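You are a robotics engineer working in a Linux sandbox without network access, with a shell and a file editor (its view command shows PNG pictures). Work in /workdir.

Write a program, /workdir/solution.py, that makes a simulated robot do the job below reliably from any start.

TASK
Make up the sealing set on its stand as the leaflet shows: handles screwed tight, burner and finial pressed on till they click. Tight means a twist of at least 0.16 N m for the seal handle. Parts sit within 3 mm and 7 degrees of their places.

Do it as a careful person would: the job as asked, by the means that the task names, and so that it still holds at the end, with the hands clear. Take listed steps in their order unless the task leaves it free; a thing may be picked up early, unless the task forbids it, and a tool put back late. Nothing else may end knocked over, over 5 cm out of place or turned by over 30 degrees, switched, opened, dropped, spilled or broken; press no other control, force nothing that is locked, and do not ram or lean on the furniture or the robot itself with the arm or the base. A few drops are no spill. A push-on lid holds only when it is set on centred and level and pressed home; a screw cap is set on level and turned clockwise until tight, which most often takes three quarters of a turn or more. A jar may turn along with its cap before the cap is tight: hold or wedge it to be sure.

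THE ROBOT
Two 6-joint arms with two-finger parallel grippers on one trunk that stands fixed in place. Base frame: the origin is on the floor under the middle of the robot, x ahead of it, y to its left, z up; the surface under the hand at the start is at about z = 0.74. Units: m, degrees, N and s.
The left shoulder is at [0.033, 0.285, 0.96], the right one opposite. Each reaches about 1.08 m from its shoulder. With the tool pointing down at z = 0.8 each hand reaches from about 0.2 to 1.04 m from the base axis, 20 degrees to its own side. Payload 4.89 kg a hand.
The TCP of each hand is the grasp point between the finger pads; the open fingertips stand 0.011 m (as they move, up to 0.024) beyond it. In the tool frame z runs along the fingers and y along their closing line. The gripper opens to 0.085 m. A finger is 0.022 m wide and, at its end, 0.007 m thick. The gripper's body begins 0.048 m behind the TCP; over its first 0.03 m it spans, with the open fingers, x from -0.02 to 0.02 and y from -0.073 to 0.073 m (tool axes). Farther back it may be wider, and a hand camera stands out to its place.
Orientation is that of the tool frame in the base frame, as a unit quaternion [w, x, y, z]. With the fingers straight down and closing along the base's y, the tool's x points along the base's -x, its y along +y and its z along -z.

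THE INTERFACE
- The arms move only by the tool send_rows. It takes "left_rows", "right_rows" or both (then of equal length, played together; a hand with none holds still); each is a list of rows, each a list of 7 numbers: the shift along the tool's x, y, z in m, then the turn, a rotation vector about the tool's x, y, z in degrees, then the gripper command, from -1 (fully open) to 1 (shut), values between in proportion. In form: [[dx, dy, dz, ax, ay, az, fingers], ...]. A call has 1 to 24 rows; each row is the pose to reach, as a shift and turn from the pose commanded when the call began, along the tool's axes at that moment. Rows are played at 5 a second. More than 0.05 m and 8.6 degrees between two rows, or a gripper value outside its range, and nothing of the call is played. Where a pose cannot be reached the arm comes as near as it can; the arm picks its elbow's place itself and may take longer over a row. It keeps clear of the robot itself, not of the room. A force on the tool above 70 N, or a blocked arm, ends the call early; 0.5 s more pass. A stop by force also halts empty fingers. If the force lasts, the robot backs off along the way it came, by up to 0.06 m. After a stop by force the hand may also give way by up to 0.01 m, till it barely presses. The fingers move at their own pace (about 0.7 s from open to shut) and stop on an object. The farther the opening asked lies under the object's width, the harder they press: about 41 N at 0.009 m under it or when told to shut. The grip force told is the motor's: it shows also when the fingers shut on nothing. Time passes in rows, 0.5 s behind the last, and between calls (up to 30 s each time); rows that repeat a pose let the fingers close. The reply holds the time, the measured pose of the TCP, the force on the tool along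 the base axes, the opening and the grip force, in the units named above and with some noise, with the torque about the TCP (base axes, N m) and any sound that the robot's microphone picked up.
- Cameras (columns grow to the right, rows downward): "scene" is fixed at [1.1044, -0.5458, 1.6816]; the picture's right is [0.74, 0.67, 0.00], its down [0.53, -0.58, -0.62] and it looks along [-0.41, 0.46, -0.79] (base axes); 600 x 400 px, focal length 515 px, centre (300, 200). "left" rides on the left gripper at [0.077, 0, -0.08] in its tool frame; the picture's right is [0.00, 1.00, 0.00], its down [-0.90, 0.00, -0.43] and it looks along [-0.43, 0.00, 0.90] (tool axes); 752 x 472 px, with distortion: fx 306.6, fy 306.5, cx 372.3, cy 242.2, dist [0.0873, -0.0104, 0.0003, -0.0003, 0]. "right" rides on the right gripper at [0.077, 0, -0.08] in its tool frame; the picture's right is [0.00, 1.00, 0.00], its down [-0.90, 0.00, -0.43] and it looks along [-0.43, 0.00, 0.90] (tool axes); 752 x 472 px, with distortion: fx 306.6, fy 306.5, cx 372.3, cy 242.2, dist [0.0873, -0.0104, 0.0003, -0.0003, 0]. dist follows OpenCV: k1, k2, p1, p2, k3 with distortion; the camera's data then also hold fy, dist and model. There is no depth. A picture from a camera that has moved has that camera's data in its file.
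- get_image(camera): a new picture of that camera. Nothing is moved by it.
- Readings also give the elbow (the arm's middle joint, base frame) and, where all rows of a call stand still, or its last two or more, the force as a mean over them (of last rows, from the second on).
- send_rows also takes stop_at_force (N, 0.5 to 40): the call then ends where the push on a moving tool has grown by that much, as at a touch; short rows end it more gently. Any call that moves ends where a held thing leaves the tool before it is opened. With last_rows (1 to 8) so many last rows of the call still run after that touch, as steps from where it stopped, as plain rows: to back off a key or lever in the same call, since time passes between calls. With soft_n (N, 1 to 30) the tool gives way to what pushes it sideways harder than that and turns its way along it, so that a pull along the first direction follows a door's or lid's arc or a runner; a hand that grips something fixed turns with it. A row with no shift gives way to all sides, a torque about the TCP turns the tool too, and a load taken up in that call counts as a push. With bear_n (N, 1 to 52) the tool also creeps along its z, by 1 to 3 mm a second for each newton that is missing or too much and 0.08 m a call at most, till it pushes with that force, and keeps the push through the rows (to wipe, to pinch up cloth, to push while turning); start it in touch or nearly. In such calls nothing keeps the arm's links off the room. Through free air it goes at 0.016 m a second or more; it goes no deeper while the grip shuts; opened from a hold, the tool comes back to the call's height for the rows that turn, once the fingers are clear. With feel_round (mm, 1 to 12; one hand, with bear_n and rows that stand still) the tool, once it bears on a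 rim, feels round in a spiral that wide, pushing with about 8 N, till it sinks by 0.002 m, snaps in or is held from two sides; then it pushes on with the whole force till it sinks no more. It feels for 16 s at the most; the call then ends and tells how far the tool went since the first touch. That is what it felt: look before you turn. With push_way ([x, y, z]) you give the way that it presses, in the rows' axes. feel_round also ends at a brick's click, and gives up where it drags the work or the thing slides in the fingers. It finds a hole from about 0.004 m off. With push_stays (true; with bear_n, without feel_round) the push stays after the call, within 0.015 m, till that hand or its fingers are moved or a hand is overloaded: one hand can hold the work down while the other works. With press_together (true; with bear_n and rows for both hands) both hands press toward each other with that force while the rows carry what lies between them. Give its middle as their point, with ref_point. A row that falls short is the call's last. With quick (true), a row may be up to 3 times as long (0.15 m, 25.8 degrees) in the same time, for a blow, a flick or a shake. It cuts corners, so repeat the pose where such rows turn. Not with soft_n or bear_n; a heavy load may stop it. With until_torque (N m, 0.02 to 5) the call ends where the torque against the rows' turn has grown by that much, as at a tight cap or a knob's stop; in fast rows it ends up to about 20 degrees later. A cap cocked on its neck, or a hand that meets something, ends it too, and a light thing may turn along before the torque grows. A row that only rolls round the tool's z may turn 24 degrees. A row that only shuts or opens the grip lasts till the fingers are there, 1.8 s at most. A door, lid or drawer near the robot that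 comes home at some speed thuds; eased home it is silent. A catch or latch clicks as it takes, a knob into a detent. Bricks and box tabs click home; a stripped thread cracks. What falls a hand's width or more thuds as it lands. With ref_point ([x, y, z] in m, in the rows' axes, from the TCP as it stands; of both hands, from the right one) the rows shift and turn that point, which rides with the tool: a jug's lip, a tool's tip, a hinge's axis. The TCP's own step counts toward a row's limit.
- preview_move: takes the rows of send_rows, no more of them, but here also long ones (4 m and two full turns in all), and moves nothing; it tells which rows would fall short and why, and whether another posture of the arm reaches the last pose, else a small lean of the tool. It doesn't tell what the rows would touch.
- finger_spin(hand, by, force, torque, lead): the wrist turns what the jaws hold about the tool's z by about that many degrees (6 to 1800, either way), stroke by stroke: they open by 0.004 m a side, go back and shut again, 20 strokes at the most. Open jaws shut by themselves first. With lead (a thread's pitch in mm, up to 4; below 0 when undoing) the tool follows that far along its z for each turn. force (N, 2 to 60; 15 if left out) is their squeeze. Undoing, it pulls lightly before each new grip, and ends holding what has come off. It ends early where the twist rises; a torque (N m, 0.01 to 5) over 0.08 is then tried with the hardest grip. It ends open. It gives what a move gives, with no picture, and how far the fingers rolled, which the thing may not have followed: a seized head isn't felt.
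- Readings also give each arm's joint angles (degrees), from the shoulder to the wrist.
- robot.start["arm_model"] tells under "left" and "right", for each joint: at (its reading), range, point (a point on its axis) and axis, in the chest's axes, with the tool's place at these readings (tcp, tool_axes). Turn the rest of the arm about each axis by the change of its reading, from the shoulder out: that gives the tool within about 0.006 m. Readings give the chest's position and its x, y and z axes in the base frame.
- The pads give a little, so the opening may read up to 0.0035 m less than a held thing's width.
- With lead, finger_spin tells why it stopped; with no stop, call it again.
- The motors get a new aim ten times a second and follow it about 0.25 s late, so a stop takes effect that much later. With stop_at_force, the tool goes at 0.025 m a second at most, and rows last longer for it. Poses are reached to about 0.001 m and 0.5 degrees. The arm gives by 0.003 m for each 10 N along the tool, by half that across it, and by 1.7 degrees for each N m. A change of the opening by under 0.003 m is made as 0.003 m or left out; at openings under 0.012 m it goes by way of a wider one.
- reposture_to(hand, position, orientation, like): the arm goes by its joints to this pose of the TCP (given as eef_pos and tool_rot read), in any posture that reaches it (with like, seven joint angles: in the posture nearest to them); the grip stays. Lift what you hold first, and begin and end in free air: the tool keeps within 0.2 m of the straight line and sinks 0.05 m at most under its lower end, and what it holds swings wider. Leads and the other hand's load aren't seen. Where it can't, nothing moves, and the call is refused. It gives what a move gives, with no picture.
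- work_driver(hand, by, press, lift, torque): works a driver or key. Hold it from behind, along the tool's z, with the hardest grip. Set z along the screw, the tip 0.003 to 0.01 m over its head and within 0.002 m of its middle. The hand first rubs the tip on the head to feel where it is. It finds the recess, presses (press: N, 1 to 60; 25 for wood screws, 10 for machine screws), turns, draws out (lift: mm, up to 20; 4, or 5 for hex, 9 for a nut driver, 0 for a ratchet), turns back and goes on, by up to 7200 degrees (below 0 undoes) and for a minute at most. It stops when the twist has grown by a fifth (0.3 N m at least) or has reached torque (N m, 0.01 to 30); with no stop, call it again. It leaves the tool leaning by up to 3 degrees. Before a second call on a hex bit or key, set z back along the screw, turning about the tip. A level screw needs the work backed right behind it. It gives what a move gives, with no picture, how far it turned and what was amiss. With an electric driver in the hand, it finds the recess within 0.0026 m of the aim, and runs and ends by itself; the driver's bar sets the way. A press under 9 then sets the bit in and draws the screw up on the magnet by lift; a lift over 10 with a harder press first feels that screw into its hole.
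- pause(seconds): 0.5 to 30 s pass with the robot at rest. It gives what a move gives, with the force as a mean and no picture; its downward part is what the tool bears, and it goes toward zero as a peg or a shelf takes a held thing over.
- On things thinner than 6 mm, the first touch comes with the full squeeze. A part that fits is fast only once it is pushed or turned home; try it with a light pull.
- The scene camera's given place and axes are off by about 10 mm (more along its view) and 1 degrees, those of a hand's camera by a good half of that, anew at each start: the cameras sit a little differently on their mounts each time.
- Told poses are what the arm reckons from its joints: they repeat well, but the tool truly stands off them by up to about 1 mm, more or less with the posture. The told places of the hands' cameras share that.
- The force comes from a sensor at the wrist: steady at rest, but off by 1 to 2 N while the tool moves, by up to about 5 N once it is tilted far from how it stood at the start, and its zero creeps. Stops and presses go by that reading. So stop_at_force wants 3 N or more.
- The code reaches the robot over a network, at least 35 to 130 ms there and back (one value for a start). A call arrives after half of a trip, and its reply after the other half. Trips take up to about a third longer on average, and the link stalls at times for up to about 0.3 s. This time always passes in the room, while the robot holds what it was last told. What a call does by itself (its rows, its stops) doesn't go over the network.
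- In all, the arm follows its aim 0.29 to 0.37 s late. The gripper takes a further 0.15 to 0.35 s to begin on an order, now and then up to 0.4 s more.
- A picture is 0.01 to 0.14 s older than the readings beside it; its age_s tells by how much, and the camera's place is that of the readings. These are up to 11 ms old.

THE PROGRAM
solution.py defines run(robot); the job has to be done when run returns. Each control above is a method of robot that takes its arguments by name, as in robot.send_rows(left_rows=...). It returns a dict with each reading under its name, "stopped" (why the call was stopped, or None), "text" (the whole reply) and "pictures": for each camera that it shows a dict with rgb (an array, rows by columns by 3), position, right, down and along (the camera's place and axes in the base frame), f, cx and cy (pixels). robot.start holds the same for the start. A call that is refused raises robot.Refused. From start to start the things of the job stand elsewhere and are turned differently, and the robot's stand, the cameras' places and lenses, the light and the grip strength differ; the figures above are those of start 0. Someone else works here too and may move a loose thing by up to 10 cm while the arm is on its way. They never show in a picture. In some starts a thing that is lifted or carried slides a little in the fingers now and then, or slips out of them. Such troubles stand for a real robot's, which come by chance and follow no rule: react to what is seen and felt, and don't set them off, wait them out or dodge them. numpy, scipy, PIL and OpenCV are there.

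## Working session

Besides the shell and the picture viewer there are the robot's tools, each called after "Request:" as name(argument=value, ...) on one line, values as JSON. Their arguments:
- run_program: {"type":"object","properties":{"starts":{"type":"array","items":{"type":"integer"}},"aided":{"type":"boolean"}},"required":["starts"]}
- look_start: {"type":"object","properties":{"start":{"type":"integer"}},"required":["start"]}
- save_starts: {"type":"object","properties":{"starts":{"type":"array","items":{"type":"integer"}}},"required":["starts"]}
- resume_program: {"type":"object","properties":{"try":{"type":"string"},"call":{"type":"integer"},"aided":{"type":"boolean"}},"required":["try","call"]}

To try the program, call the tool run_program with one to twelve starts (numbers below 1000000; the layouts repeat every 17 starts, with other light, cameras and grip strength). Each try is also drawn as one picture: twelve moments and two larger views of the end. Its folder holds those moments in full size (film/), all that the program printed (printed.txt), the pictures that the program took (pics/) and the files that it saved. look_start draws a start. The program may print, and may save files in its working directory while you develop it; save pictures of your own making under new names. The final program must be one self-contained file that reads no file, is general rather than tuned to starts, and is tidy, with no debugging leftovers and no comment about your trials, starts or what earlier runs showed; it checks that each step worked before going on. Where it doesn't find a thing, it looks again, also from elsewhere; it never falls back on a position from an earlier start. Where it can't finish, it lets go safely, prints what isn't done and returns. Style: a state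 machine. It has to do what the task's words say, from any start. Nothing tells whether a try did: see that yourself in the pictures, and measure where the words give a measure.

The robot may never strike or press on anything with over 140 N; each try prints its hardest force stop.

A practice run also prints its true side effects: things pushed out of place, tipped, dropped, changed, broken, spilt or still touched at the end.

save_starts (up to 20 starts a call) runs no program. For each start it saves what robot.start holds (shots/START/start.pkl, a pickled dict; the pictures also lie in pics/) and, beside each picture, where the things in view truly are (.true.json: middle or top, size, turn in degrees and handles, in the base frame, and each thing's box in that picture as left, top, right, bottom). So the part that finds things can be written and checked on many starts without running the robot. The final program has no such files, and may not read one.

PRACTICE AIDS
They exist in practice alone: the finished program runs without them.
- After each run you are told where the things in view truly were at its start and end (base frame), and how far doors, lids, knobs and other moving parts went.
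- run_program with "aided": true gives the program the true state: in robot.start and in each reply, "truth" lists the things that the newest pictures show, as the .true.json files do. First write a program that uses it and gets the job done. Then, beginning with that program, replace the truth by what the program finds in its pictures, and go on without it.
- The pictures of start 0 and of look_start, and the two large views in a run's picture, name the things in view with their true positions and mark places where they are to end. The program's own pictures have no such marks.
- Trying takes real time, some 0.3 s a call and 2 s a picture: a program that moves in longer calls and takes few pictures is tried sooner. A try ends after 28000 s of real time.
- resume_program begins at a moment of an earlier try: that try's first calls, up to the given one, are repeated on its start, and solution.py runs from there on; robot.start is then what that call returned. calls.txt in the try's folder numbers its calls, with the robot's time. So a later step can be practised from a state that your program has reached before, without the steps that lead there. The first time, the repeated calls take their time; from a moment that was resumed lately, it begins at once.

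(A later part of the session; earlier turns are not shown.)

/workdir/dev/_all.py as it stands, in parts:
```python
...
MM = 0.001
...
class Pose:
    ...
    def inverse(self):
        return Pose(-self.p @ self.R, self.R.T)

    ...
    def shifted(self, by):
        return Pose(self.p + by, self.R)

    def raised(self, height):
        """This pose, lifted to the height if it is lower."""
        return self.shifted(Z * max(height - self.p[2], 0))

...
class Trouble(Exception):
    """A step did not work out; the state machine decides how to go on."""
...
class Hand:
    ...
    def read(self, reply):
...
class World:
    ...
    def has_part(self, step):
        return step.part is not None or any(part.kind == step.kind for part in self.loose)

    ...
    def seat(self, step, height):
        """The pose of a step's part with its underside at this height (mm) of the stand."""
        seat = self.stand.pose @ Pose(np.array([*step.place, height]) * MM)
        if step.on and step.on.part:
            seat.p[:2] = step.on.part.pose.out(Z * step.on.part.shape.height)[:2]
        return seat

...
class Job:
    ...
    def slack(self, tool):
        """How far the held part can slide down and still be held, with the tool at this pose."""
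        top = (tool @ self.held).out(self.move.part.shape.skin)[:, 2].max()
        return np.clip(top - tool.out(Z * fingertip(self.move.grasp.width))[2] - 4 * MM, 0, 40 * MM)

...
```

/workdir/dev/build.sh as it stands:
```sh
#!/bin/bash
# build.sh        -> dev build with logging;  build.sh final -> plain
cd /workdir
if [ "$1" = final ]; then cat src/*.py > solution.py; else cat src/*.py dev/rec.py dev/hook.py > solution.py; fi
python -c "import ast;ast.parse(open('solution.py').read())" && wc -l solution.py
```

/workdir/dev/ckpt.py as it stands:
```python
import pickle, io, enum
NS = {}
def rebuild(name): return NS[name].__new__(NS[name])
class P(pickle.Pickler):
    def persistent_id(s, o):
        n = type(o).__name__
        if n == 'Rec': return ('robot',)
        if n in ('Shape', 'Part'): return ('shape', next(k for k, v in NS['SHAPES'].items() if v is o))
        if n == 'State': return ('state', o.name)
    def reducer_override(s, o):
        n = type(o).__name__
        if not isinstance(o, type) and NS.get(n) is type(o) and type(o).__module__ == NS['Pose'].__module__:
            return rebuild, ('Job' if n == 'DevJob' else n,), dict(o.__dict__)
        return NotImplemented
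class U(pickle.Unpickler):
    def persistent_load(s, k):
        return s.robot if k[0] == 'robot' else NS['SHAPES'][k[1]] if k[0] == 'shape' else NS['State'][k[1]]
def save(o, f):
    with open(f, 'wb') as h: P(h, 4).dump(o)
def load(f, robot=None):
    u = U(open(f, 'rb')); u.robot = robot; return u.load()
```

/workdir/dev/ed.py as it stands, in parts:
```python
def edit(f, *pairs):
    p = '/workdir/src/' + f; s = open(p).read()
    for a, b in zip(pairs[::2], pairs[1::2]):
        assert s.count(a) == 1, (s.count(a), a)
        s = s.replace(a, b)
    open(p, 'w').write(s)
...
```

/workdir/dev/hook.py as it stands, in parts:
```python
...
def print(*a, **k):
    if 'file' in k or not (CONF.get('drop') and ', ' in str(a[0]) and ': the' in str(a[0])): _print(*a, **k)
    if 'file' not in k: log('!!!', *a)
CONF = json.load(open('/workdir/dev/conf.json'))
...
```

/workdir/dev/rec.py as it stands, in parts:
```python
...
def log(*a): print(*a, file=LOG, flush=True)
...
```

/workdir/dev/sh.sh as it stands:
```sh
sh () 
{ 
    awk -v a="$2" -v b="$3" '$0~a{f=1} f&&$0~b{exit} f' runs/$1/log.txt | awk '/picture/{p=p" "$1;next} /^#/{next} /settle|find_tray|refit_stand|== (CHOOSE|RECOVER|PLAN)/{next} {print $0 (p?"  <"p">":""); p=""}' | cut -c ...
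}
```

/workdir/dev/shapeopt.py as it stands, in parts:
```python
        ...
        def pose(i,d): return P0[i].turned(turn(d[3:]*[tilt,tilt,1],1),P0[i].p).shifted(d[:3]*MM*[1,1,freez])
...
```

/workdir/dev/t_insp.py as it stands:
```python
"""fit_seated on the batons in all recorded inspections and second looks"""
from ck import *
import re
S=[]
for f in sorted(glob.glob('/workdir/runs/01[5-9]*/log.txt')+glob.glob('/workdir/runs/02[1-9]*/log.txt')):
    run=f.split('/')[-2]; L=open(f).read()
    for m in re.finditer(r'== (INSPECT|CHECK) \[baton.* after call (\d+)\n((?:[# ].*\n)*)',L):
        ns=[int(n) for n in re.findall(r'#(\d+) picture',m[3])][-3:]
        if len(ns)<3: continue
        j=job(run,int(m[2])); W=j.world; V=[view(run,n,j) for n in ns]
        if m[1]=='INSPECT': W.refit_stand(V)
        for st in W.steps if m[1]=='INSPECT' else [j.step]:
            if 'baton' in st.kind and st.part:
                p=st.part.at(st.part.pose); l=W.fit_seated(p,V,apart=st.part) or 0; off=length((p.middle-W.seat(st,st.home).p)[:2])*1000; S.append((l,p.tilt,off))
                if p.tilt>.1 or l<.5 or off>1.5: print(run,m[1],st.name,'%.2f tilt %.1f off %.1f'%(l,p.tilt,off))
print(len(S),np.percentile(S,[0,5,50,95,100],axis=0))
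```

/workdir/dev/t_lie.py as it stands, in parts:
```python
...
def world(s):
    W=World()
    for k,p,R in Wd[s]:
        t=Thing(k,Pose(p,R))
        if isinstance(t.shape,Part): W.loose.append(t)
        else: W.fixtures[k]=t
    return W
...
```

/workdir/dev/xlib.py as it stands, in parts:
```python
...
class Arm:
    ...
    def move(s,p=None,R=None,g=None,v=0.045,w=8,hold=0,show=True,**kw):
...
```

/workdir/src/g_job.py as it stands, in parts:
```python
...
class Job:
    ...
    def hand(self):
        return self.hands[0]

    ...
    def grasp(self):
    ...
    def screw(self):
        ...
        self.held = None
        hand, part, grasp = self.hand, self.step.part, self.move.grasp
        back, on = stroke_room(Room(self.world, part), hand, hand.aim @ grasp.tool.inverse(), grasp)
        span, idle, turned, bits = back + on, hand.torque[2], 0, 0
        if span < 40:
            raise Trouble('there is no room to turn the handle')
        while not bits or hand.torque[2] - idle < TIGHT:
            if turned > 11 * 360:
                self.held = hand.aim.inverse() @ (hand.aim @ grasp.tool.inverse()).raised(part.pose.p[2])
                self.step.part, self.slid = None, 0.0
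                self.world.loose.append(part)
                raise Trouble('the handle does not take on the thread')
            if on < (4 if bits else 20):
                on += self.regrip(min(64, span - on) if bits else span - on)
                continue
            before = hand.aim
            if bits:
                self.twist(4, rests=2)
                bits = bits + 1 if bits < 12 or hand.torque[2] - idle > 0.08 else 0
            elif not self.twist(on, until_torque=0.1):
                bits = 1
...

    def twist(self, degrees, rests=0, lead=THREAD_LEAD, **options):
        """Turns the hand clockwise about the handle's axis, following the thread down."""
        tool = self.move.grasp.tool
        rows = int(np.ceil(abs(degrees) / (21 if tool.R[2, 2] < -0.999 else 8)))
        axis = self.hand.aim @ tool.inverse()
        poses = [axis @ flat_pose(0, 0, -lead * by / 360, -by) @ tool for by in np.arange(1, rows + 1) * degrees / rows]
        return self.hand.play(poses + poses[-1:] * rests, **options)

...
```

```bash
cd /workdir/dev && python - <<'E'
from ed import *
edit('g_job.py',
"""                self.held = hand.aim.inverse() @ (hand.aim @ grasp.tool.inverse()).raised(part.pose.p[2])
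                self.step.part, self.slid = None, 0.0
                self.world.loose.append(part)
                raise Trouble('the handle does not take on the thread')
""",
"""                if not bits:
                    self.count_as_carried(part)
                raise Trouble('the handle does not get tight')
""",
"""    def twist(self, degrees""",
"""    def count_as_carried(self, handle):
        \"\"\"A handle that turns freely on and on is not on the thread, and has to be set on anew.\"\"\"
        tool = self.hand.aim
        self.held = tool.inverse() @ (tool @ self.move.grasp.tool.inverse()).raised(handle.pose.p[2])
        self.step.part, self.slid = None, 0.0
        self.world.loose.append(handle)

    def twist(self, degrees""")
E
python lib.py; cat t_find.py; python t_insp.py & python t_find.py '02[1-4]_*' 0 > /tmp/f0.txt;  wait; cut -c1-170 /tmp/f0.txt
```

```text
"""search on the first place(s) of each recorded FIND"""
from ck import *
import re
ims=[]; k=0
def ortho(W):
    R=W.stand.pose.R; good=flat_pose(*W.stand.pose.p[:2],TABLE_Z,bearing(R[:,0])); return np.abs(R@R.T-np.eye(3)).max()<.01
for d in sorted(glob.glob(f'/workdir/runs/{sys.argv[1]}')):
    run=os.path.basename(d); L=open(d+'/log.txt').read()
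    for m in re.finditer(r'(stopped on its way|slipped out|not on the part|not where it was)\n== RECOVER.*\n(?:#.*\n)*(?:== CHOOSE.*\n)?== FIND \[([^]]*)\] after call (\d+)\n((?:#.*\n)*)',L):
        k+=1
        if k%2!=int(sys.argv[2]): continue
        n0=int(m[3]); j=job(run,n0); W=j.world; st=j.step
        if len(sys.argv)>3 and f'{run[9:]}:{n0}' not in sys.argv[3:]: continue
        if not ortho(W): continue
        V=[view(run,int(n),j) for n in re.findall(r'#(\d+) picture',m[4])]; j.use_nearest=lambda p:0; j.look_round=lambda *a:V
        had=list(W.loose); t0=time.time(); j.look_over(np.array([*j.last_seen[:2],TABLE_Z+.02])); new=[p for p in W.loose if not any(p is h for h in had)]
        if st.part: continue
        print(run[9:],n0,st.name,'%.0fs'%(time.time()-t0),*['%s t%.0f z%.0f d%.0f %.2f'%(p.kind,p.tilt,(p.skin[:,2].min()-W.floor(p.middle[None])[0])*1000,length((p.middle-j.last_seen)[:2])*1000,likeness(p,V,W.things(p)) or 0) for p in new],dict(W.missing()) or '',flush=True)
        for p in new:
            if p.tilt>0: ims.append(label(cv2.resize(overlay(V[1],[p],p.middle,int(p.shape.size*1000)+18,4),(190,190),interpolation=cv2.INTER_AREA),f'{run[9:]} {n0}'))
pickle.dump(ims,open(f'/tmp/ims{sys.argv[2]}.pkl','wb'))
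015_start3 CHECK baton 1 (red) 0.00 tilt 0.0 off 1.1
015_start5 INSPECT baton 3 (green) 0.57 tilt 6.0 off 5.3
015_start5 INSPECT baton 4 (blue) 0.18 tilt 0.0 off 0.6
015_start7 INSPECT baton 2 (red) 0.53 tilt 6.2 off 4.4
015_start7 INSPECT baton 3 (green) 0.12 tilt 0.0 off 1.5
015_start9 CHECK baton 2 (red) 0.03 tilt 0.0 off 1.0
023_start1007 CHECK baton 4 (blue) 0.78 tilt 2.4 off 1.8
023_start1007 INSPECT baton 3 (green) 0.90 tilt 6.4 off 4.4
205 [[0.   0.   0.08]
 [0.63 0.   0.14]
 [0.86 0.   0.58]
 [0.93 0.   0.99]
 [0.95 6.44 5.28]]
39 398 lamp 3s lamp t0 z0 d99 0.84 
1008 439 burner 14s burner t0 z0 d59 0.75 
1011 119 ferrule 3 2s ferrule t0 z0 d51 0.94 
1011 412 baton 1 (red) 1s red baton t90 z0 d57 0.91 
1013 186 handle 2 5s handle t86 z0 d37 0.83 
1003 51 die 1 2s die t0 z0 d1 0.81 
1003 145 ferrule 1 1s ferrule t0 z0 d37 0.91 
1003 487 green spool 1s green spool t0 z0 d108 0.98 
1004 378 finial 7s finial t90 z11 d188 0.88 
1004 509 baton 1 (red) 8s red baton t12 z-0 d7 0.93 
1005 344 snuffer 3s snuffer t0 z0 d21 0.96 
1005 423 finial 12s finial t90 z0 d52 0.81 
1005 564 baton 4 (blue) 0s blue baton t0 z0 d23 0.89 
1007 237 handle 3 6s handle t86 z0 d33 0.93 
1007 347 burner 17s {'burner': 1}
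1007 458 finial 1s finial t0 z0 d116 0.85 
1007 576 baton 4 (blue) 9s blue baton t29 z-6 d19 0.92 
1009 140 ferrule 3 2s ferrule t0 z0 d23 0.91 
1009 457 baton 1 (red) 1s red baton t0 z0 d74 0.84 
1011 278 lamp 2s lamp t0 z0 d18 0.80 
1012 52 die 1 2s die t0 z0 d73 0.90 
1012 309 lamp 35s lamp t20 z-14 d5 0.85 
1012 392 green spool 0s green spool t0 z0 d139 0.97 
1014 66 die 2 2s die t90 z0 d36 0.85 
1014 174 ferrule 2 1s ferrule t0 z0 d31 0.97 
1014 441 snuffer 47s {'snuffer': 1}
1014 575 red spool 1s red spool t0 z0 d96 0.98 
1014 652 baton 2 (red) 18s red baton t90 z0 d197 0.45 
1496 273 burner 2s burner t0 z0 d61 0.86 
1505 226 handle 2 5s handle t86 z0 d186 0.98 
1505 334 handle 3 4s handle t86 z0 d9 0.84 
1506 286 burner 1s 
1510 94 ferrule 1 2s ferrule t0 z0 d52 0.90 
1511 115 ferrule 3 2s ferrule t0 z0 d80 0.98 
```

```bash
cd /workdir && cat >> dev/hook.py <<'E'
_START = int(os.getcwd().split('start')[-1]) if 'start' in os.getcwd() else -1
if CONF.get('slide'):
    _S = {'rng': np.random.default_rng(_START), 'had': set()}
    def _grasp(self, _f=Job.grasp):
        m = self.move
        if self.step.name not in _S['had'] and m.final:
            _S['had'].add(self.step.name)
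            if _S['rng'].uniform() < CONF['slide']:
                self.held = m.grasp.tool.inverse(); s = min(self.slack(m.part.pose @ m.grasp.tool), (.0135 if m.part.kind == 'handle' else .022)) * _S['rng'].uniform(.25, 1); self.held = None
                log(f'   FORCED SLIDE {s * 1000:.1f}'); m.part.pose = m.part.pose.shifted(Z * s)
        return _f(self)
    Job.grasp = _grasp
    def _choose(self, _f=Job.choose):
        st = next((s for s in self.world.steps if not s.done), None); W = self.world
        if _START in CONF.get('fake', []) and st and st.name in ('die 3', 'ferrule 3') and 'fake' + st.name not in _S['had'] and W.has_part(st):
            _S['had'].add('fake' + st.name); st.part = [p for p in W.loose if p.kind == st.kind][0]; W.loose.remove(st.part); st.part.pose = W.seat(st, st.home); st.done = True
            log('   FORCED FAKE', st.name)
        return _f(self)
    Job.choose = _choose
    def _insert(self, _f=Job.insert):
        if _START in CONF.get('off', []) and self.step.name == 'handle 2' and 'off' not in _S['had']:
            _S['had'].add('off'); self.move.goal = self.move.goal.shifted(X * 7 * MM); log('   FORCED OFF')
        return _f(self)
    Job.insert = _insert
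E
echo '{"slide": 0.5, "fake": [1600], "off": [1601, 1602]}' > dev/conf.json; dev/build.sh
```

```text
2343 solution.py
```

Request:
run_program(starts=[1600,1601,1602,1603,1604,1605,1606,1607])

```text
start 1600: the program ran to its end; ended at 1562 s after 799 calls; force stops 0; side effects: none; picture: runs/025_start1600/film.png
truly, at the start (base frame, m): sealing stand middle [0.723, -0.044, 0.777], turned 73.0 degrees; seal die middle [0.718, -0.375, 0.769], turned 83.0 degrees; seal ferrule middle [0.654, -0.36, 0.751], turned 77.0 degrees; seal die middle [0.731, -0.317, 0.769], turned 72.0 degrees; seal ferrule middle [0.646, -0.293, 0.751], turned -13.0 degrees; seal die middle [0.745, -0.258, 0.769], turned 80.0 degrees; seal ferrule middle [0.68, -0.243, 0.751], turned 77.0 degrees; spirit lamp middle [0.738, 0.157, 0.769], turned -43.0 degrees; lamp snuffer middle [0.778, 0.285, 0.758], turned 77.0 degrees; ribbon spool middle [0.843, 0.216, 0.753], turned 77.0 degrees; ribbon spool middle [0.827, 0.149, 0.753], turned 77.0 degrees; wax baton middle [0.709, 0.302, 0.79], turned 77.0 degrees; wax baton middle [0.691, 0.22, 0.79], turned 77.0 degrees; wax baton middle [0.681, 0.179, 0.79], turned 77.0 degrees; wax baton middle [0.7, 0.261, 0.79], turned 77.0 degrees; seal handle middle [0.587, -0.345, 0.779], turned 77.0 degrees
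truly, at the end (base frame, m): sealing stand middle [0.723, -0.044, 0.777], turned 73.0 degrees; seal die middle [0.688, -0.006, 0.778], turned 70.0 degrees; seal ferrule middle [0.688, -0.005, 0.786], turned 101.0 degrees; seal die middle [0.67, -0.065, 0.778], turned 70.0 degrees; seal ferrule middle [0.652, -0.124, 0.786], turned -4.0 degrees; seal die middle [0.652, -0.124, 0.778], turned 70.0 degrees; seal ferrule middle [0.67, -0.065, 0.786], turned 76.0 degrees; spirit lamp middle [0.711, 0.059, 0.778], turned -44.0 degrees; lamp snuffer middle [0.778, 0.285, 0.758], turned 77.0 degrees; ribbon spool middle [0.843, 0.216, 0.753], turned 77.0 degrees; ribbon spool middle [0.827, 0.149, 0.753], turned 77.0 degrees; wax baton middle [0.709, 0.302, 0.79], turned 77.0 degrees; wax baton middle [0.691, 0.22, 0.79], turned 77.0 degrees; wax baton middle [0.681, 0.179, 0.79], turned 77.0 degrees; wax baton middle [0.7, 0.261, 0.79], turned 77.0 degrees; seal handle middle [0.652, -0.124, 0.826], turned -110.0 degrees
die 1, GRASP: the fingers shut to 8 mm, not on the part
die 1, APPROACH: the part is not where it was
die 1, CARRY: the part has slipped out
die 2, GRASP: the fingers shut to 8 mm, not on the part
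handle 1, CARRY: the right arm was stopped on its way
handle 3, CARRY: the right arm was stopped on its way
handle 3, INSERT: what should carry the part is not there
handle 3, INSERT: what should carry the part is not there
die 3, GRASP: the fingers shut to 8 mm, not on the part
die 3, GRASP: the fingers shut to 8 mm, not on the part
die 3, APPROACH: the part is not where it was
burner, CHECK: there is no room for the left arm
burner, PRESS: the part does not click
burner, PRESS: the part does not click
burner, PRESS: the part does not click
burner, PRESS: the part does not click
burner, PRESS: the part does not click
burner, PRESS: the part does not click
burner, PRESS: the part does not click
burner, PRESS: the part does not click
burner, PRESS: the part does not click
burner, PRESS: the part does not click
burner, PRESS: the part does not click
burner, PRESS: the part does not click
Not done: burner, snuffer, green spool, red spool, finial, baton 1 (red), baton 2 (red), baton 3 (green), baton 4 (blue)
time 1561.7 calls 799

start 1601: the program ran to its end; ended at 1188 s after 438 calls; force stops 0; side effects: none; picture: runs/025_start1601/film.png
truly, at the start (base frame, m): sealing stand middle [0.75, -0.046, 0.777], turned 75.0 degrees; seal die middle [0.722, -0.369, 0.769], turned 82.0 degrees; seal ferrule middle [0.658, -0.353, 0.751], turned 76.0 degrees; seal die middle [0.736, -0.311, 0.769], turned 71.0 degrees; seal ferrule middle [0.672, -0.27, 0.751], turned -7.0 degrees; seal die middle [0.759, -0.267, 0.769], turned 36.0 degrees; seal ferrule middle [0.704, -0.223, 0.751], turned 144.0 degrees; spirit lamp middle [0.763, 0.158, 0.769], turned 77.0 degrees; lamp snuffer middle [0.79, 0.275, 0.758], turned 77.0 degrees; ribbon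 spool middle [0.845, 0.262, 0.753], turned -21.0 degrees; ribbon spool middle [0.839, 0.138, 0.753], turned 77.0 degrees; wax baton middle [0.721, 0.291, 0.79], turned 77.0 degrees; wax baton middle [0.702, 0.21, 0.79], turned 77.0 degrees; wax baton middle [0.693, 0.169, 0.79], turned 77.0 degrees; wax baton middle [0.711, 0.25, 0.79], turned 77.0 degrees; seal handle middle [0.592, -0.337, 0.779], turned 76.0 degrees
truly, at the end (base frame, m): sealing stand middle [0.75, -0.046, 0.777], turned 75.0 degrees; seal die middle [0.714, -0.009, 0.778], turned 74.0 degrees; seal ferrule middle [0.697, -0.069, 0.786], turned 85.0 degrees; seal die middle [0.697, -0.068, 0.778], turned 73.0 degrees; seal ferrule middle [0.68, -0.128, 0.786], turned 5.0 degrees; seal die middle [0.681, -0.128, 0.778], turned -18.0 degrees; seal ferrule middle [0.714, -0.009, 0.786], turned 98.0 degrees; spirit lamp middle [0.763, 0.158, 0.769], turned 77.0 degrees; lamp snuffer middle [0.79, 0.275, 0.758], turned 77.0 degrees; ribbon spool middle [0.845, 0.262, 0.753], turned -20.0 degrees; ribbon spool middle [0.839, 0.138, 0.753], turned 77.0 degrees; wax baton middle [0.721, 0.291, 0.79], turned 77.0 degrees; wax baton middle [0.702, 0.209, 0.79], turned 77.0 degrees; wax baton middle [0.693, 0.169, 0.79], turned 77.0 degrees; wax baton middle [0.711, 0.25, 0.79], turned 77.0 degrees; seal handle middle [0.697, -0.068, 0.826], turned -104.0 degrees
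die 1, GRASP: the fingers shut to 8 mm, not on the part
die 1, GRASP: the fingers shut to 8 mm, not on the part
die 2, GRASP: the fingers shut to 8 mm, not on the part
die 3, GRASP: the fingers shut to 8 mm, not on the part
die 3, APPROACH: the part is not where it was
handle 2, CHECK: the part is not in its place
handle 2, SCREW: the handle is no longer between the fingers
handle 2, SCREW: the fingers met something on their way
handle 2, SCREW: the fingers met something on their way
handle 2, SCREW: the fingers met something on their way
handle 2, SCREW: the fingers met something on their way
handle 2, SCREW: the fingers met something on their way
handle 2, SCREW: the fingers met something on their way
handle 2, SCREW: the fingers met something on their way
handle 2, SCREW: the fingers met something on their way
handle 2, SCREW: the fingers met something on their way
handle 2, SCREW: the fingers met something on their way
handle 2, SCREW: the fingers met something on their way
Not done: handle 2, handle 3, lamp, burner, snuffer, green spool, red spool, finial, baton 1 (red), baton 2 (red), baton 3 (green), baton 4 (blue)
time 1187.6 calls 438

start 1602: the program ran to its end; ended at 1802 s after 773 calls; force stops 0; side effects: none; picture: runs/025_start1602/film.png
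truly, at the start (base frame, m): sealing stand middle [0.717, -0.11, 0.777], turned 78.0 degrees; seal die middle [0.728, -0.436, 0.769], turned 86.0 degrees; seal ferrule middle [0.663, -0.424, 0.751], turned 80.0 degrees; seal die middle [0.738, -0.377, 0.769], turned 75.0 degrees; seal ferrule middle [0.673, -0.365, 0.751], turned 80.0 degrees; seal die middle [0.749, -0.318, 0.769], turned 83.0 degrees; seal ferrule middle [0.71, -0.299, 0.751], turned -34.0 degrees; spirit lamp middle [0.735, 0.108, 0.769], turned 80.0 degrees; lamp snuffer middle [0.756, 0.227, 0.758], turned 80.0 degrees; ribbon spool middle [0.891, 0.283, 0.748], turned -173.0 degrees; ribbon spool middle [0.811, 0.093, 0.753], turned 80.0 degrees; wax baton middle [0.686, 0.24, 0.79], turned 80.0 degrees; wax baton middle [0.671, 0.157, 0.79], turned 80.0 degrees; wax baton middle [0.664, 0.116, 0.79], turned 80.0 degrees; wax baton middle [0.679, 0.199, 0.79], turned 80.0 degrees; seal handle middle [0.596, -0.412, 0.779], turned 80.0 degrees
truly, at the end (base frame, m): sealing stand middle [0.717, -0.11, 0.777], turned 78.0 degrees; seal die middle [0.666, -0.136, 0.778], turned 76.0 degrees; seal ferrule middle [0.654, -0.197, 0.786], turned 96.0 degrees; seal die middle [0.653, -0.196, 0.778], turned 76.0 degrees; seal ferrule middle [0.666, -0.136, 0.786], turned 130.0 degrees; seal die middle [0.678, -0.075, 0.778], turned -14.0 degrees; seal ferrule middle [0.679, -0.075, 0.786], turned -97.0 degrees; spirit lamp middle [0.695, -0.009, 0.778], turned 68.0 degrees; lamp snuffer middle [0.695, -0.009, 0.821], turned 53.0 degrees; ribbon spool middle [0.777, -0.032, 0.776], turned 116.0 degrees; ribbon spool middle [0.776, -0.032, 0.793], turned 68.0 degrees; wax baton middle [0.755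, -0.177, 0.799], turned 78.0 degrees; wax baton middle [0.746, -0.217, 0.799], turned -12.0 degrees; wax baton middle [0.764, -0.135, 0.799], turned 168.0 degrees; wax baton middle [0.772, -0.094, 0.799], turned 169.0 degrees; seal handle middle [0.653, -0.196, 0.826], turned -104.0 degrees
die 1, GRASP: the right arm was stopped on its way
die 2, GRASP: the fingers shut to 8 mm, not on the part
die 2, GRASP: the fingers shut to 8 mm, not on the part
die 3, GRASP: the fingers shut to 0 mm, not on the part
die 3, APPROACH: the part is not where it was
die 3, CARRY: the right arm was stopped on its way
ferrule 2, CARRY: the right arm was stopped on its way
handle 2, CHECK: the part is not in its place
handle 2, APPROACH: the part is not where it was
handle 2, SCREW: the handle is no longer between the fingers
handle 3, PLAN: no part can be got at
lamp, APPROACH: the part is not where it was
burner, GRASP: the fingers shut to 12 mm, not on the part
burner, GRASP: the fingers shut to 12 mm, not on the part
burner, GRASP: the fingers shut to 12 mm, not on the part
burner, APPROACH: the part is not where it was
The sealing set is made up.
time 1802.2 calls 773

start 1603: the program ran to its end; ended at 1404 s after 676 calls; force stops 0; side effects: none; picture: runs/025_start1603/film.png
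truly, at the start (base frame, m): sealing stand middle [0.807, -0.044, 0.777], turned -163.0 degrees; seal die middle [0.898, -0.337, 0.769], turned 107.0 degrees; seal ferrule middle [0.833, -0.35, 0.751], turned 101.0 degrees; seal die middle [0.886, -0.278, 0.769], turned 96.0 degrees; seal ferrule middle [0.821, -0.291, 0.751], turned 101.0 degrees; seal die middle [0.886, -0.211, 0.769], turned 105.0 degrees; seal ferrule middle [0.785, -0.225, 0.751], turned -158.0 degrees; spirit lamp middle [0.709, 0.173, 0.769], turned 101.0 degrees; lamp snuffer middle [0.686, 0.291, 0.758], turned 101.0 degrees; ribbon spool middle [0.811, 0.418, 0.748], turned -10.0 degrees; ribbon spool middle [0.786, 0.186, 0.753], turned 101.0 degrees; wax baton middle [0.616, 0.279, 0.79], turned 101.0 degrees; wax baton middle [0.632, 0.196, 0.79], turned 101.0 degrees; wax baton middle [0.64, 0.155, 0.79], turned 101.0 degrees; wax baton middle [0.624, 0.237, 0.79], turned 101.0 degrees; seal handle middle [0.766, -0.363, 0.779], turned 101.0 degrees
truly, at the end (base frame, m): sealing stand middle [0.807, -0.044, 0.777], turned -163.0 degrees; seal die middle [0.796, -0.094, 0.778], turned 105.0 degrees; seal ferrule middle [0.856, -0.076, 0.786], turned 117.0 degrees; seal die middle [0.914, -0.058, 0.778], turned 105.0 degrees; seal ferrule middle [0.914, -0.057, 0.786], turned 116.0 degrees; seal die middle [0.855, -0.076, 0.778], turned 105.0 degrees; seal ferrule middle [0.796, -0.095, 0.786], turned -158.0 degrees; spirit lamp middle [0.731, -0.112, 0.778], turned 88.0 degrees; lamp snuffer middle [0.731, -0.112, 0.821], turned 73.0 degrees; ribbon spool middle [0.711, -0.028, 0.776], turned -52.0 degrees; ribbon spool middle [0.711, -0.029, 0.793], turned 73.0 degrees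; wax baton middle [0.888, 0.034, 0.799], turned -163.0 degrees; wax baton middle [0.848, 0.021, 0.799], turned -163.0 degrees; wax baton middle [0.808, 0.009, 0.799], turned 107.0 degrees; wax baton middle [0.768, -0.004, 0.799], turned 107.0 degrees; seal handle middle [0.855, -0.076, 0.826], turned -87.0 degrees
snuffer, GRASP: the fingers shut to 0 mm, not on the part
The sealing set is made up.
time 1403.8 calls 676

start 1604: the program ran to its end; ended at 1084 s after 524 calls; force stops 0; side effects: none; picture: runs/025_start1604/film.png
truly, at the start (base frame, m): sealing stand middle [0.761, -0.037, 0.777], turned 83.0 degrees; seal die middle [0.755, -0.365, 0.769], turned 85.0 degrees; seal ferrule middle [0.691, -0.352, 0.751], turned 79.0 degrees; seal die middle [0.76, -0.232, 0.769], turned -151.0 degrees; seal ferrule middle [0.702, -0.294, 0.751], turned 79.0 degrees; seal die middle [0.805, -0.233, 0.769], turned -103.0 degrees; seal ferrule middle [0.714, -0.235, 0.751], turned 79.0 degrees; spirit lamp middle [0.772, 0.179, 0.769], turned 79.0 degrees; lamp snuffer middle [0.795, 0.297, 0.758], turned 79.0 degrees; ribbon spool middle [0.949, 0.352, 0.748], turned 33.0 degrees; ribbon spool middle [0.848, 0.162, 0.753], turned 79.0 degrees; wax baton middle [0.725, 0.311, 0.79], turned 79.0 degrees; wax baton middle [0.709, 0.229, 0.79], turned 79.0 degrees; wax baton middle [0.701, 0.187, 0.79], turned 79.0 degrees; wax baton middle [0.717, 0.27, 0.79], turned 79.0 degrees; seal handle middle [0.624, -0.339, 0.779], turned 79.0 degrees
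truly, at the end (base frame, m): sealing stand middle [0.761, -0.037, 0.777], turned 83.0 degrees; seal die middle [0.705, -0.129, 0.778], turned 81.0 degrees; seal ferrule middle [0.719, -0.006, 0.786], turned 99.0 degrees; seal die middle [0.72, -0.006, 0.778], turned -99.0 degrees; seal ferrule middle [0.705, -0.129, 0.786], turned 83.0 degrees; seal die middle [0.713, -0.068, 0.778], turned -99.0 degrees; seal ferrule middle [0.712, -0.067, 0.786], turned 99.0 degrees; spirit lamp middle [0.73, 0.061, 0.778], turned 42.0 degrees; lamp snuffer middle [0.73, 0.061, 0.821], turned 58.0 degrees; ribbon spool middle [0.814, 0.045, 0.776], turned -3.0 degrees; ribbon spool middle [0.814, 0.045, 0.793], turned 72.0 degrees; wax baton middle [0.8, -0.142, 0.799], turned -7.0 degrees; wax baton middle [0.805, -0.102, 0.799], turned -97.0 degrees; wax baton middle [0.809, -0.059, 0.799], turned -7.0 degrees; wax baton middle [0.815, -0.018, 0.799], turned -7.0 degrees; seal handle middle [0.713, -0.068, 0.826], turned -110.0 degrees
die 3, GRASP: the fingers shut to 8 mm, not on the part
die 3, APPROACH: the part is not where it was
handle 3, APPROACH: there is no room for the right arm
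The sealing set is made up.
time 1084.5 calls 524

start 1605: the program ran to its end; ended at 1091 s after 517 calls; force stops 0; side effects: none; picture: runs/025_start1605/film.png
truly, at the start (base frame, m): sealing stand middle [0.735, 0.039, 0.777], turned 90.0 degrees; seal die middle [0.82, -0.279, 0.769], turned 97.0 degrees; seal ferrule middle [0.754, -0.281, 0.751], turned 91.0 degrees; seal die middle [0.818, -0.219, 0.769], turned 86.0 degrees; seal ferrule middle [0.745, -0.194, 0.751], turned -91.0 degrees; seal die middle [0.817, -0.159, 0.769], turned 94.0 degrees; seal ferrule middle [0.767, -0.146, 0.751], turned -170.0 degrees; spirit lamp middle [0.719, 0.255, 0.769], turned 91.0 degrees; lamp snuffer middle [0.716, 0.375, 0.758], turned 91.0 degrees; ribbon spool middle [0.795, 0.324, 0.753], turned 91.0 degrees; ribbon spool middle [0.797, 0.255, 0.753], turned 91.0 degrees; wax baton middle [0.645, 0.375, 0.79], turned 91.0 degrees; wax baton middle [0.647, 0.291, 0.79], turned 91.0 degrees; wax baton middle [0.648, 0.249, 0.79], turned 91.0 degrees; wax baton middle [0.646, 0.333, 0.79], turned 91.0 degrees; seal handle middle [0.686, -0.283, 0.779], turned 91.0 degrees
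truly, at the end (base frame, m): sealing stand middle [0.735, 0.039, 0.777], turned 90.0 degrees; seal die middle [0.69, 0.003, 0.778], turned 87.0 degrees; seal ferrule middle [0.689, -0.059, 0.786], turned 103.0 degrees; seal die middle [0.69, 0.065, 0.778], turned -3.0 degrees; seal ferrule middle [0.69, 0.003, 0.786], turned -42.0 degrees; seal die middle [0.69, -0.059, 0.778], turned 87.0 degrees; seal ferrule middle [0.689, 0.065, 0.786], turned -161.0 degrees; spirit lamp middle [0.692, 0.132, 0.778], turned 52.0 degrees; lamp snuffer middle [0.692, 0.132, 0.821], turned 61.0 degrees; ribbon spool middle [0.777, 0.127, 0.776], turned 76.0 degrees; ribbon spool middle [0.777, 0.127, 0.793], turned 77.0 degrees; wax baton middle [0.785, -0.061, 0.799], turned 0.0 degrees; wax baton middle [0.784, -0.018, 0.799], turned -90.0 degrees; wax baton middle [0.784, 0.023, 0.799], turned 0.0 degrees; wax baton middle [0.784, 0.064, 0.799], turned 0.0 degrees; seal handle middle [0.69, -0.059, 0.826], turned -90.0 degrees
die 3, GRASP: the fingers shut to 8 mm, not on the part
die 3, APPROACH: the part is not where it was
The sealing set is made up.
time 1091.0 calls 517

start 1606: the program ran to its end; ended at 1449 s after 668 calls; force stops 0; side effects: none; picture: runs/025_start1606/film.png
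truly, at the start (base frame, m): sealing stand middle [0.771, 0.259, 0.777], turned 20.0 degrees; seal die middle [0.858, -0.056, 0.769], turned 111.0 degrees; seal ferrule middle [0.794, -0.073, 0.751], turned 105.0 degrees; seal die middle [0.843, 0.002, 0.769], turned 100.0 degrees; seal ferrule middle [0.779, -0.015, 0.751], turned 105.0 degrees; seal die middle [0.828, 0.06, 0.769], turned 108.0 degrees; seal ferrule middle [0.764, 0.043, 0.751], turned 105.0 degrees; spirit lamp middle [0.637, 0.441, 0.769], turned 105.0 degrees; lamp snuffer middle [0.607, 0.557, 0.758], turned 105.0 degrees; ribbon spool middle [0.724, 0.676, 0.748], turned -126.0 degrees; ribbon spool middle [0.713, 0.459, 0.753], turned 105.0 degrees; wax baton middle [0.538, 0.54, 0.79], turned 105.0 degrees; wax baton middle [0.559, 0.459, 0.79], turned 105.0 degrees; wax baton middle [0.57, 0.418, 0.79], turned 105.0 degrees; wax baton middle [0.549, 0.5, 0.79], turned 105.0 degrees; seal handle middle [0.728, -0.09, 0.779], turned 105.0 degrees
truly, at the end (base frame, m): sealing stand middle [0.771, 0.259, 0.777], turned 20.0 degrees; seal die middle [0.78, 0.31, 0.778], turned -163.0 degrees; seal ferrule middle [0.721, 0.288, 0.786], turned 138.0 degrees; seal die middle [0.664, 0.267, 0.778], turned 107.0 degrees; seal ferrule middle [0.78, 0.309, 0.786], turned 117.0 degrees; seal die middle [0.722, 0.289, 0.778], turned 17.0 degrees; seal ferrule middle [0.663, 0.267, 0.786], turned 114.0 degrees; spirit lamp middle [0.846, 0.331, 0.778], turned 50.0 degrees; lamp snuffer middle [0.846, 0.332, 0.821], turned 80.0 degrees; ribbon spool middle [0.869, 0.249, 0.776], turned -166.0 degrees; ribbon spool middle [0.869, 0.249, 0.793], turned 81.0 degrees; wax baton middle [0.695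, 0.177, 0.799], turned 21.0 degrees; wax baton middle [0.734, 0.192, 0.799], turned 21.0 degrees; wax baton middle [0.774, 0.207, 0.799], turned 111.0 degrees; wax baton middle [0.813, 0.22, 0.799], turned 111.0 degrees; seal handle middle [0.664, 0.267, 0.826], turned -74.0 degrees
die 1, GRASP: the fingers shut to 8 mm, not on the part
die 1, GRASP: the fingers shut to 8 mm, not on the part
die 1, APPROACH: the part is not where it was
die 2, GRASP: the fingers shut to 8 mm, not on the part
die 2, GRASP: the fingers shut to 8 mm, not on the part
die 2, GRASP: the fingers shut to 8 mm, not on the part
die 2, GRASP: the fingers shut to 8 mm, not on the part
die 2, GRASP: the fingers shut to 8 mm, not on the part
die 2, INSERT: the part does not go in
lamp, GRASP: the fingers shut to 16 mm, not on the part
lamp, APPROACH: the part is not where it was
The sealing set is made up.
time 1448.5 calls 668

start 1607: the program ran to its end; ended at 1140 s after 536 calls; force stops 0; side effects: none; picture: runs/025_start1607/film.png
truly, at the start (base frame, m): sealing stand middle [0.793, 0.134, 0.777], turned -2.0 degrees; seal die middle [0.875, -0.141, 0.769], turned 107.0 degrees; seal ferrule middle [0.81, -0.153, 0.751], turned 101.0 degrees; seal die middle [0.864, -0.082, 0.769], turned 96.0 degrees; seal ferrule middle [0.799, -0.094, 0.751], turned 101.0 degrees; seal die middle [0.853, -0.023, 0.769], turned 104.0 degrees; seal ferrule middle [0.788, -0.035, 0.751], turned 101.0 degrees; spirit lamp middle [0.699, 0.367, 0.769], turned 18.0 degrees; lamp snuffer middle [0.669, 0.489, 0.758], turned 101.0 degrees; ribbon spool middle [0.755, 0.451, 0.753], turned 101.0 degrees; ribbon spool middle [0.768, 0.383, 0.753], turned 101.0 degrees;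 wax baton middle [0.599, 0.477, 0.79], turned 101.0 degrees; wax baton middle [0.614, 0.394, 0.79], turned 101.0 degrees; wax baton middle [0.622, 0.353, 0.79], turned 101.0 degrees; wax baton middle [0.606, 0.435, 0.79], turned 101.0 degrees; seal handle middle [0.743, -0.166, 0.779], turned 101.0 degrees
truly, at the end (base frame, m): sealing stand middle [0.793, 0.134, 0.777], turned -2.0 degrees; seal die middle [0.82, 0.178, 0.778], turned 176.0 degrees; seal ferrule middle [0.82, 0.178, 0.786], turned 111.0 degrees; seal die middle [0.758, 0.18, 0.778], turned 86.0 degrees; seal ferrule middle [0.758, 0.18, 0.786], turned 126.0 degrees; seal die middle [0.696, 0.182, 0.778], turned 86.0 degrees; seal ferrule middle [0.697, 0.182, 0.786], turned 82.0 degrees; spirit lamp middle [0.888, 0.175, 0.778], turned 12.0 degrees; lamp snuffer middle [0.888, 0.175, 0.821], turned 84.0 degrees; ribbon spool middle [0.879, 0.087, 0.776], turned 69.0 degrees; ribbon spool middle [0.879, 0.087, 0.793], turned 69.0 degrees; wax baton middle [0.692, 0.087, 0.799], turned -2.0 degrees; wax baton middle [0.733, 0.086, 0.799], turned -1.0 degrees; wax baton middle [0.775, 0.085, 0.799], turned 89.0 degrees; wax baton middle [0.817, 0.083, 0.799], turned 88.0 degrees; seal handle middle [0.758, 0.18, 0.826], turned -82.0 degrees
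burner, GRASP: the fingers shut to 5 mm, not on the part
burner, GRASP: the fingers shut to 12 mm, not on the part
burner, GRASP: the fingers shut to 12 mm, not on the part
burner, APPROACH: the part is not where it was
The sealing set is made up.
time 1140.1 calls 536
```

```bash
cd /workdir && echo '{}' > dev/conf.json; python - <<'E'
import re,glob,collections
D=collections.defaultdict(list)
for f in sorted(glob.glob('runs/025_*/log.txt')):
    L=open(f).read()
    for m in re.finditer(r'FORCED SLIDE (\S+)\n(?:#.*\n)*== CARRY \[([^]]*)\].*\n(?:#.*\n)*   fit_held \S+ d=\[([^]]*)\].*\n(?:   .*\n)*(.*)\n((?:[# ].*\n)*)(.*)',L):
        D[re.sub(r' \d.*|green |red ','',m[2])].append('%s/%.1f%s%s%s'%(m[1],float(m[3].split()[2]),m[4][3],'f'*m[5].count('feel_round'),'!'*('!!!' in m[6])))
for k in D: print(k,*D[k])
E
. dev/sh.sh; W=140 sh 025_start1601 'FORCED OFF' 'xxx' | head -24; W=140 sh 025_start1600 'INSERT .burner' 'xxx' | head -12; W=140 sh 025_start1602 'FORCED OFF' 'APPROACH .lamp' | grep -v 'fit_held\|== ' | head -40
```

```text
ferrule 3.4/3.2I 3.6/3.3I 1.3/1.1I 3.9/4.1I 1.9/2.2I 2.6/2.7I 3.0/2.9I 2.6/2.5I 2.3/2.1I 3.4/2.9I 1.1/0.6I 0.0/0.0I 3.6/3.7I 1.3/1.4I 0.0/-0.2I
handle 10.1/9.2C 5.6/4.3I 12.7/8.2C 5.9/4.5I 11.0/10.0C 6.2/5.8C 6.9/6.5C 12.8/11.5C 12.6/11.2C 7.1/6.7C 13.1/13.0C 8.9/8.1C 7.6/6.7C 9.4/7.5C 4.7/3.1I
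lamp 7.1/6.8I 6.6/6.5I
snuffer 12.5/12.4I 10.8/10.8I 11.5/11.2I 13.6/13.4I
baton 14.7/12.9If 11.6/11.2I 21.9/22.2C 18.2/18.4C 16.3/16.0C 9.3/16.5C 11.1/11.7I 18.8/19.0C 6.4/-0.4I 21.0/21.6C 14.8/1.5If 8.2/17.5C
die 4.5/4.5If 6.2/5.5I
finial 7.1/6.9I 9.6/9.5I 4.8/3.8I 2.8/2.5I
spool 4.4/3.9I 1.8/1.4I 6.5/6.3I 4.4/4.3I 5.2/5.0I 2.7/1.8I 2.2/1.7If
   FORCED OFF
   lower_to 0.0s: short 4.0 slid -0.6
   lower_to 0.0s: short 0.8 slid -0.6
== SCREW [handle 2] after call 239
== CHECK [handle 2] after call 267
   fit_seated 0.0s: handle like 0.19 d=[ 0.4  -0.3   0.29] at [-34.59  37.21  52.29]  < #268>
   fit_seated 0.1s: handle like 0.25 d=[ 0.23 -0.42 -0.64] at [-34.75  37.34  51.36]  < #270 #272 #274>
!!! handle 2, CHECK: the part is not in its place
== FIND [handle 2] after call 275
   fit_seated 0.1s: handle like 0.91 d=[-1.    0.69 -7.45] at [-35.91  45.56  52.05]  < #277 #279 #281>
   search 243.6s missing {'handle': 1}
   search 50.6s missing {'handle': 1}  < #284 #286 #288>
   search 197.9s missing {'handle': 1}  < #291 #293 #295>
   fit_seated 0.1s: handle like 0.87 d=[-1.06  0.85 -7.33] at [-35.77  45.66  52.17]  < #297 #299 #301>
   search 310.5s missing {'handle': 1}
   fit_seated 0.1s: handle like 0.94 d=[-0.72  0.77 -6.9 ] at [-35.76  45.32  52.6 ]  < #303 #305 #307>
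   search 22.2s missing {'handle': 1}
   search 25.4s missing {'handle': 1}  < #310 #312 #314>
   search 20.6s missing {'handle': 1}  < #317 #319 #321>
   fit_seated 0.1s: handle like 0.99 d=[-0.78  0.58 -7.77] at [-35.95  45.32  51.73]  < #323 #325 #327>
   search 258.5s missing {}
       handle [707.84 -66.75 773.74] tilt 10.0 az 10 yaw 10.0
   fit_seated 0.1s: handle like 0.87 d=[-0.9   0.54 -7.64] at [-36.02  45.42  51.86]  < #329 #331 #333>
   search 301.2s missing {'handle': 1}
== INSERT [burner] after call 530
   lower_to 0.0s: short -0.1 slid 0.6
== PRESS [burner] after call 534
   plan_fastening 0.2s: left cost 0.0 pitch 0 tip [ 0.   0.  15.5] open 19.4 final True pick [708.39  59.56 794.6 ] tilt 0.0 az 0 yaw -17.1 
   fit_seated 0.0s: burner like 0.68 d=[0.01 0.64 0.82] at [94.7  43.92 56.82]  < #536>
== CHECK [burner] after call 545
   fit_seated 0.0s: burner like 0.89 d=[-0.11 -0.2   2.5 ] at [94.48 43.96 56.5 ]  < #546>
   fit_seated 0.1s: burner like 0.85 d=[ 1.06 -0.35 -0.44] at [94.68 42.81 53.56]  < #548 #550 #552>
!!! burner, CHECK: there is no room for the left arm
== PRESS [burner] after call 553
   plan_fastening 0.2s: left cost 0.0 pitch 0 tip [ 0.   0.  15.5] open 19.4 final True pick [709.46  59.85 792.16] tilt 0.0 az 0 yaw -17.1 
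   fit_seated 0.0s: burner like 0.74 d=[-0.31 -0.18  2.06] at [94.42 43.05 55.62]  < #555>
   FORCED OFF
   lower_to 0.0s: short 4.6 slid 1.3
   lower_to 0.0s: short 0.7 slid 1.3
   fit_seated 0.0s: handle like 0.26 d=[-0.31  0.67 -0.86] at [-34.64  38.95  51.14]  < #312>
   fit_seated 0.1s: handle like 0.36 d=[-1.    0.68 -0.63] at [-34.77  39.64  51.37]  < #314 #316 #318>
!!! handle 2, CHECK: the part is not in its place
   fit_seated 0.1s: handle like 0.91 d=[ 0.43  0.68 -7.18] at [-35.86  45.09  52.32]  < #321 #323 #325>
   search 273.1s missing {}
       handle [ 661.34 -269.41  757.66] tilt 60.0 az 162 yaw 161.5
   fit_seated 0.1s: handle like 0.89 d=[ 0.16  0.14 -7.02] at [-36.45  45.26  52.48]  < #327 #329 #331>
   search 278.6s missing {}
       handle [ 662.46 -120.48  766.74] tilt 10.0 az 80 yaw 80.0
   plan_step 0.1s: right cost 0.9 pitch 0 tip [ 0.  0. 45.] open 35.1 final True pick [ 662.46 -120.48  766.74] tilt 10.0 az 80 yaw 19.6 goa
!!! handle 2, APPROACH: the part is not where it was  < #333>
   fit_seated 0.1s: handle like 0.89 d=[ 0.54  0.7  -7.15] at [-35.82  44.99  52.35]  < #336 #338 #340>
   search 319.9s missing {}
       handle [ 656.31 -282.41  757.66] tilt 60.0 az 147 yaw 147.0
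   fit_seated 0.1s: handle like 0.78 d=[ 0.31  0.39 -6.67] at [-36.17  45.15  52.83]  < #342 #344 #346>
   search 266.1s missing {'handle': 1}
   search 40.7s missing {'handle': 1}  < #349 #351 #353>
   search 244.0s missing {'handle': 1}  < #356 #358 #360>
   fit_seated 0.1s: handle like 0.91 d=[ 0.46  0.68 -7.08] at [-35.86  45.07  52.42]  < #362 #364 #366>
   search 313.2s missing {}
       handle [ 663.43 -279.35  765.4 ] tilt 70.0 az 148 yaw 147.9
   fit_seated 0.1s: handle like 0.86 d=[ 0.37  0.12 -6.45] at [-36.42  45.04  53.05]  < #368 #370 #372>
   search 241.3s missing {}
       handle [ 642.45 -242.81  746.85] tilt 80.0 az -11 yaw -11.3
   plan_step 28.1s: right cost 15.7 pitch 90 tip [-3.  0. 58.] open 36.7 final False pick [ 659.57 -284.43  755.65] tilt 86.0 az 164 yaw -84
   lower_to 0.0s: short 0.2 slid -0.4
   fit_seated 0.1s: handle like 0.44 d=[ 0.13 -0.02 -0.48] at [-36.6   45.25  59.02]  < #386 #388 #390>
   search 6.1s missing {}
       handle [ 668.94 -369.74  755.65] tilt 86.0 az 41 yaw 40.6
   plan_step 14.9s: right cost 10.4 pitch 45 tip [ 3.  0. 52.] open 36.7 final False pick [ 668.94 -369.74  755.65] tilt 86.0 az 41 yaw 40.6
   lower_to 0.0s: short 0.4 slid -0.5
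   fit_seated 0.1s: handle like 0.3 d=[ 0.25 -0.13 -5.32] at [-36.69  45.11  54.18]  < #404 #406 #408>
   search 5.0s missing {}
       handle [ 696.58 -347.74  745.  ] tilt 0.0 az 0 yaw 0.0
   plan_step 0.1s: right cost 0.1 pitch 0 tip [ 0.  0. 45.] open 35.1 final True pick [ 696.58 -347.74  745.  ] tilt 0.0 az 0 yaw 0.0 goal [
   fit_seated 0.0s: die like 0.25 d=[ 0.38 -0.17  0.  ] at [-36.71  44.98  14.  ]
   lower_to 0.0s: short 19.6 slid -0.6
```

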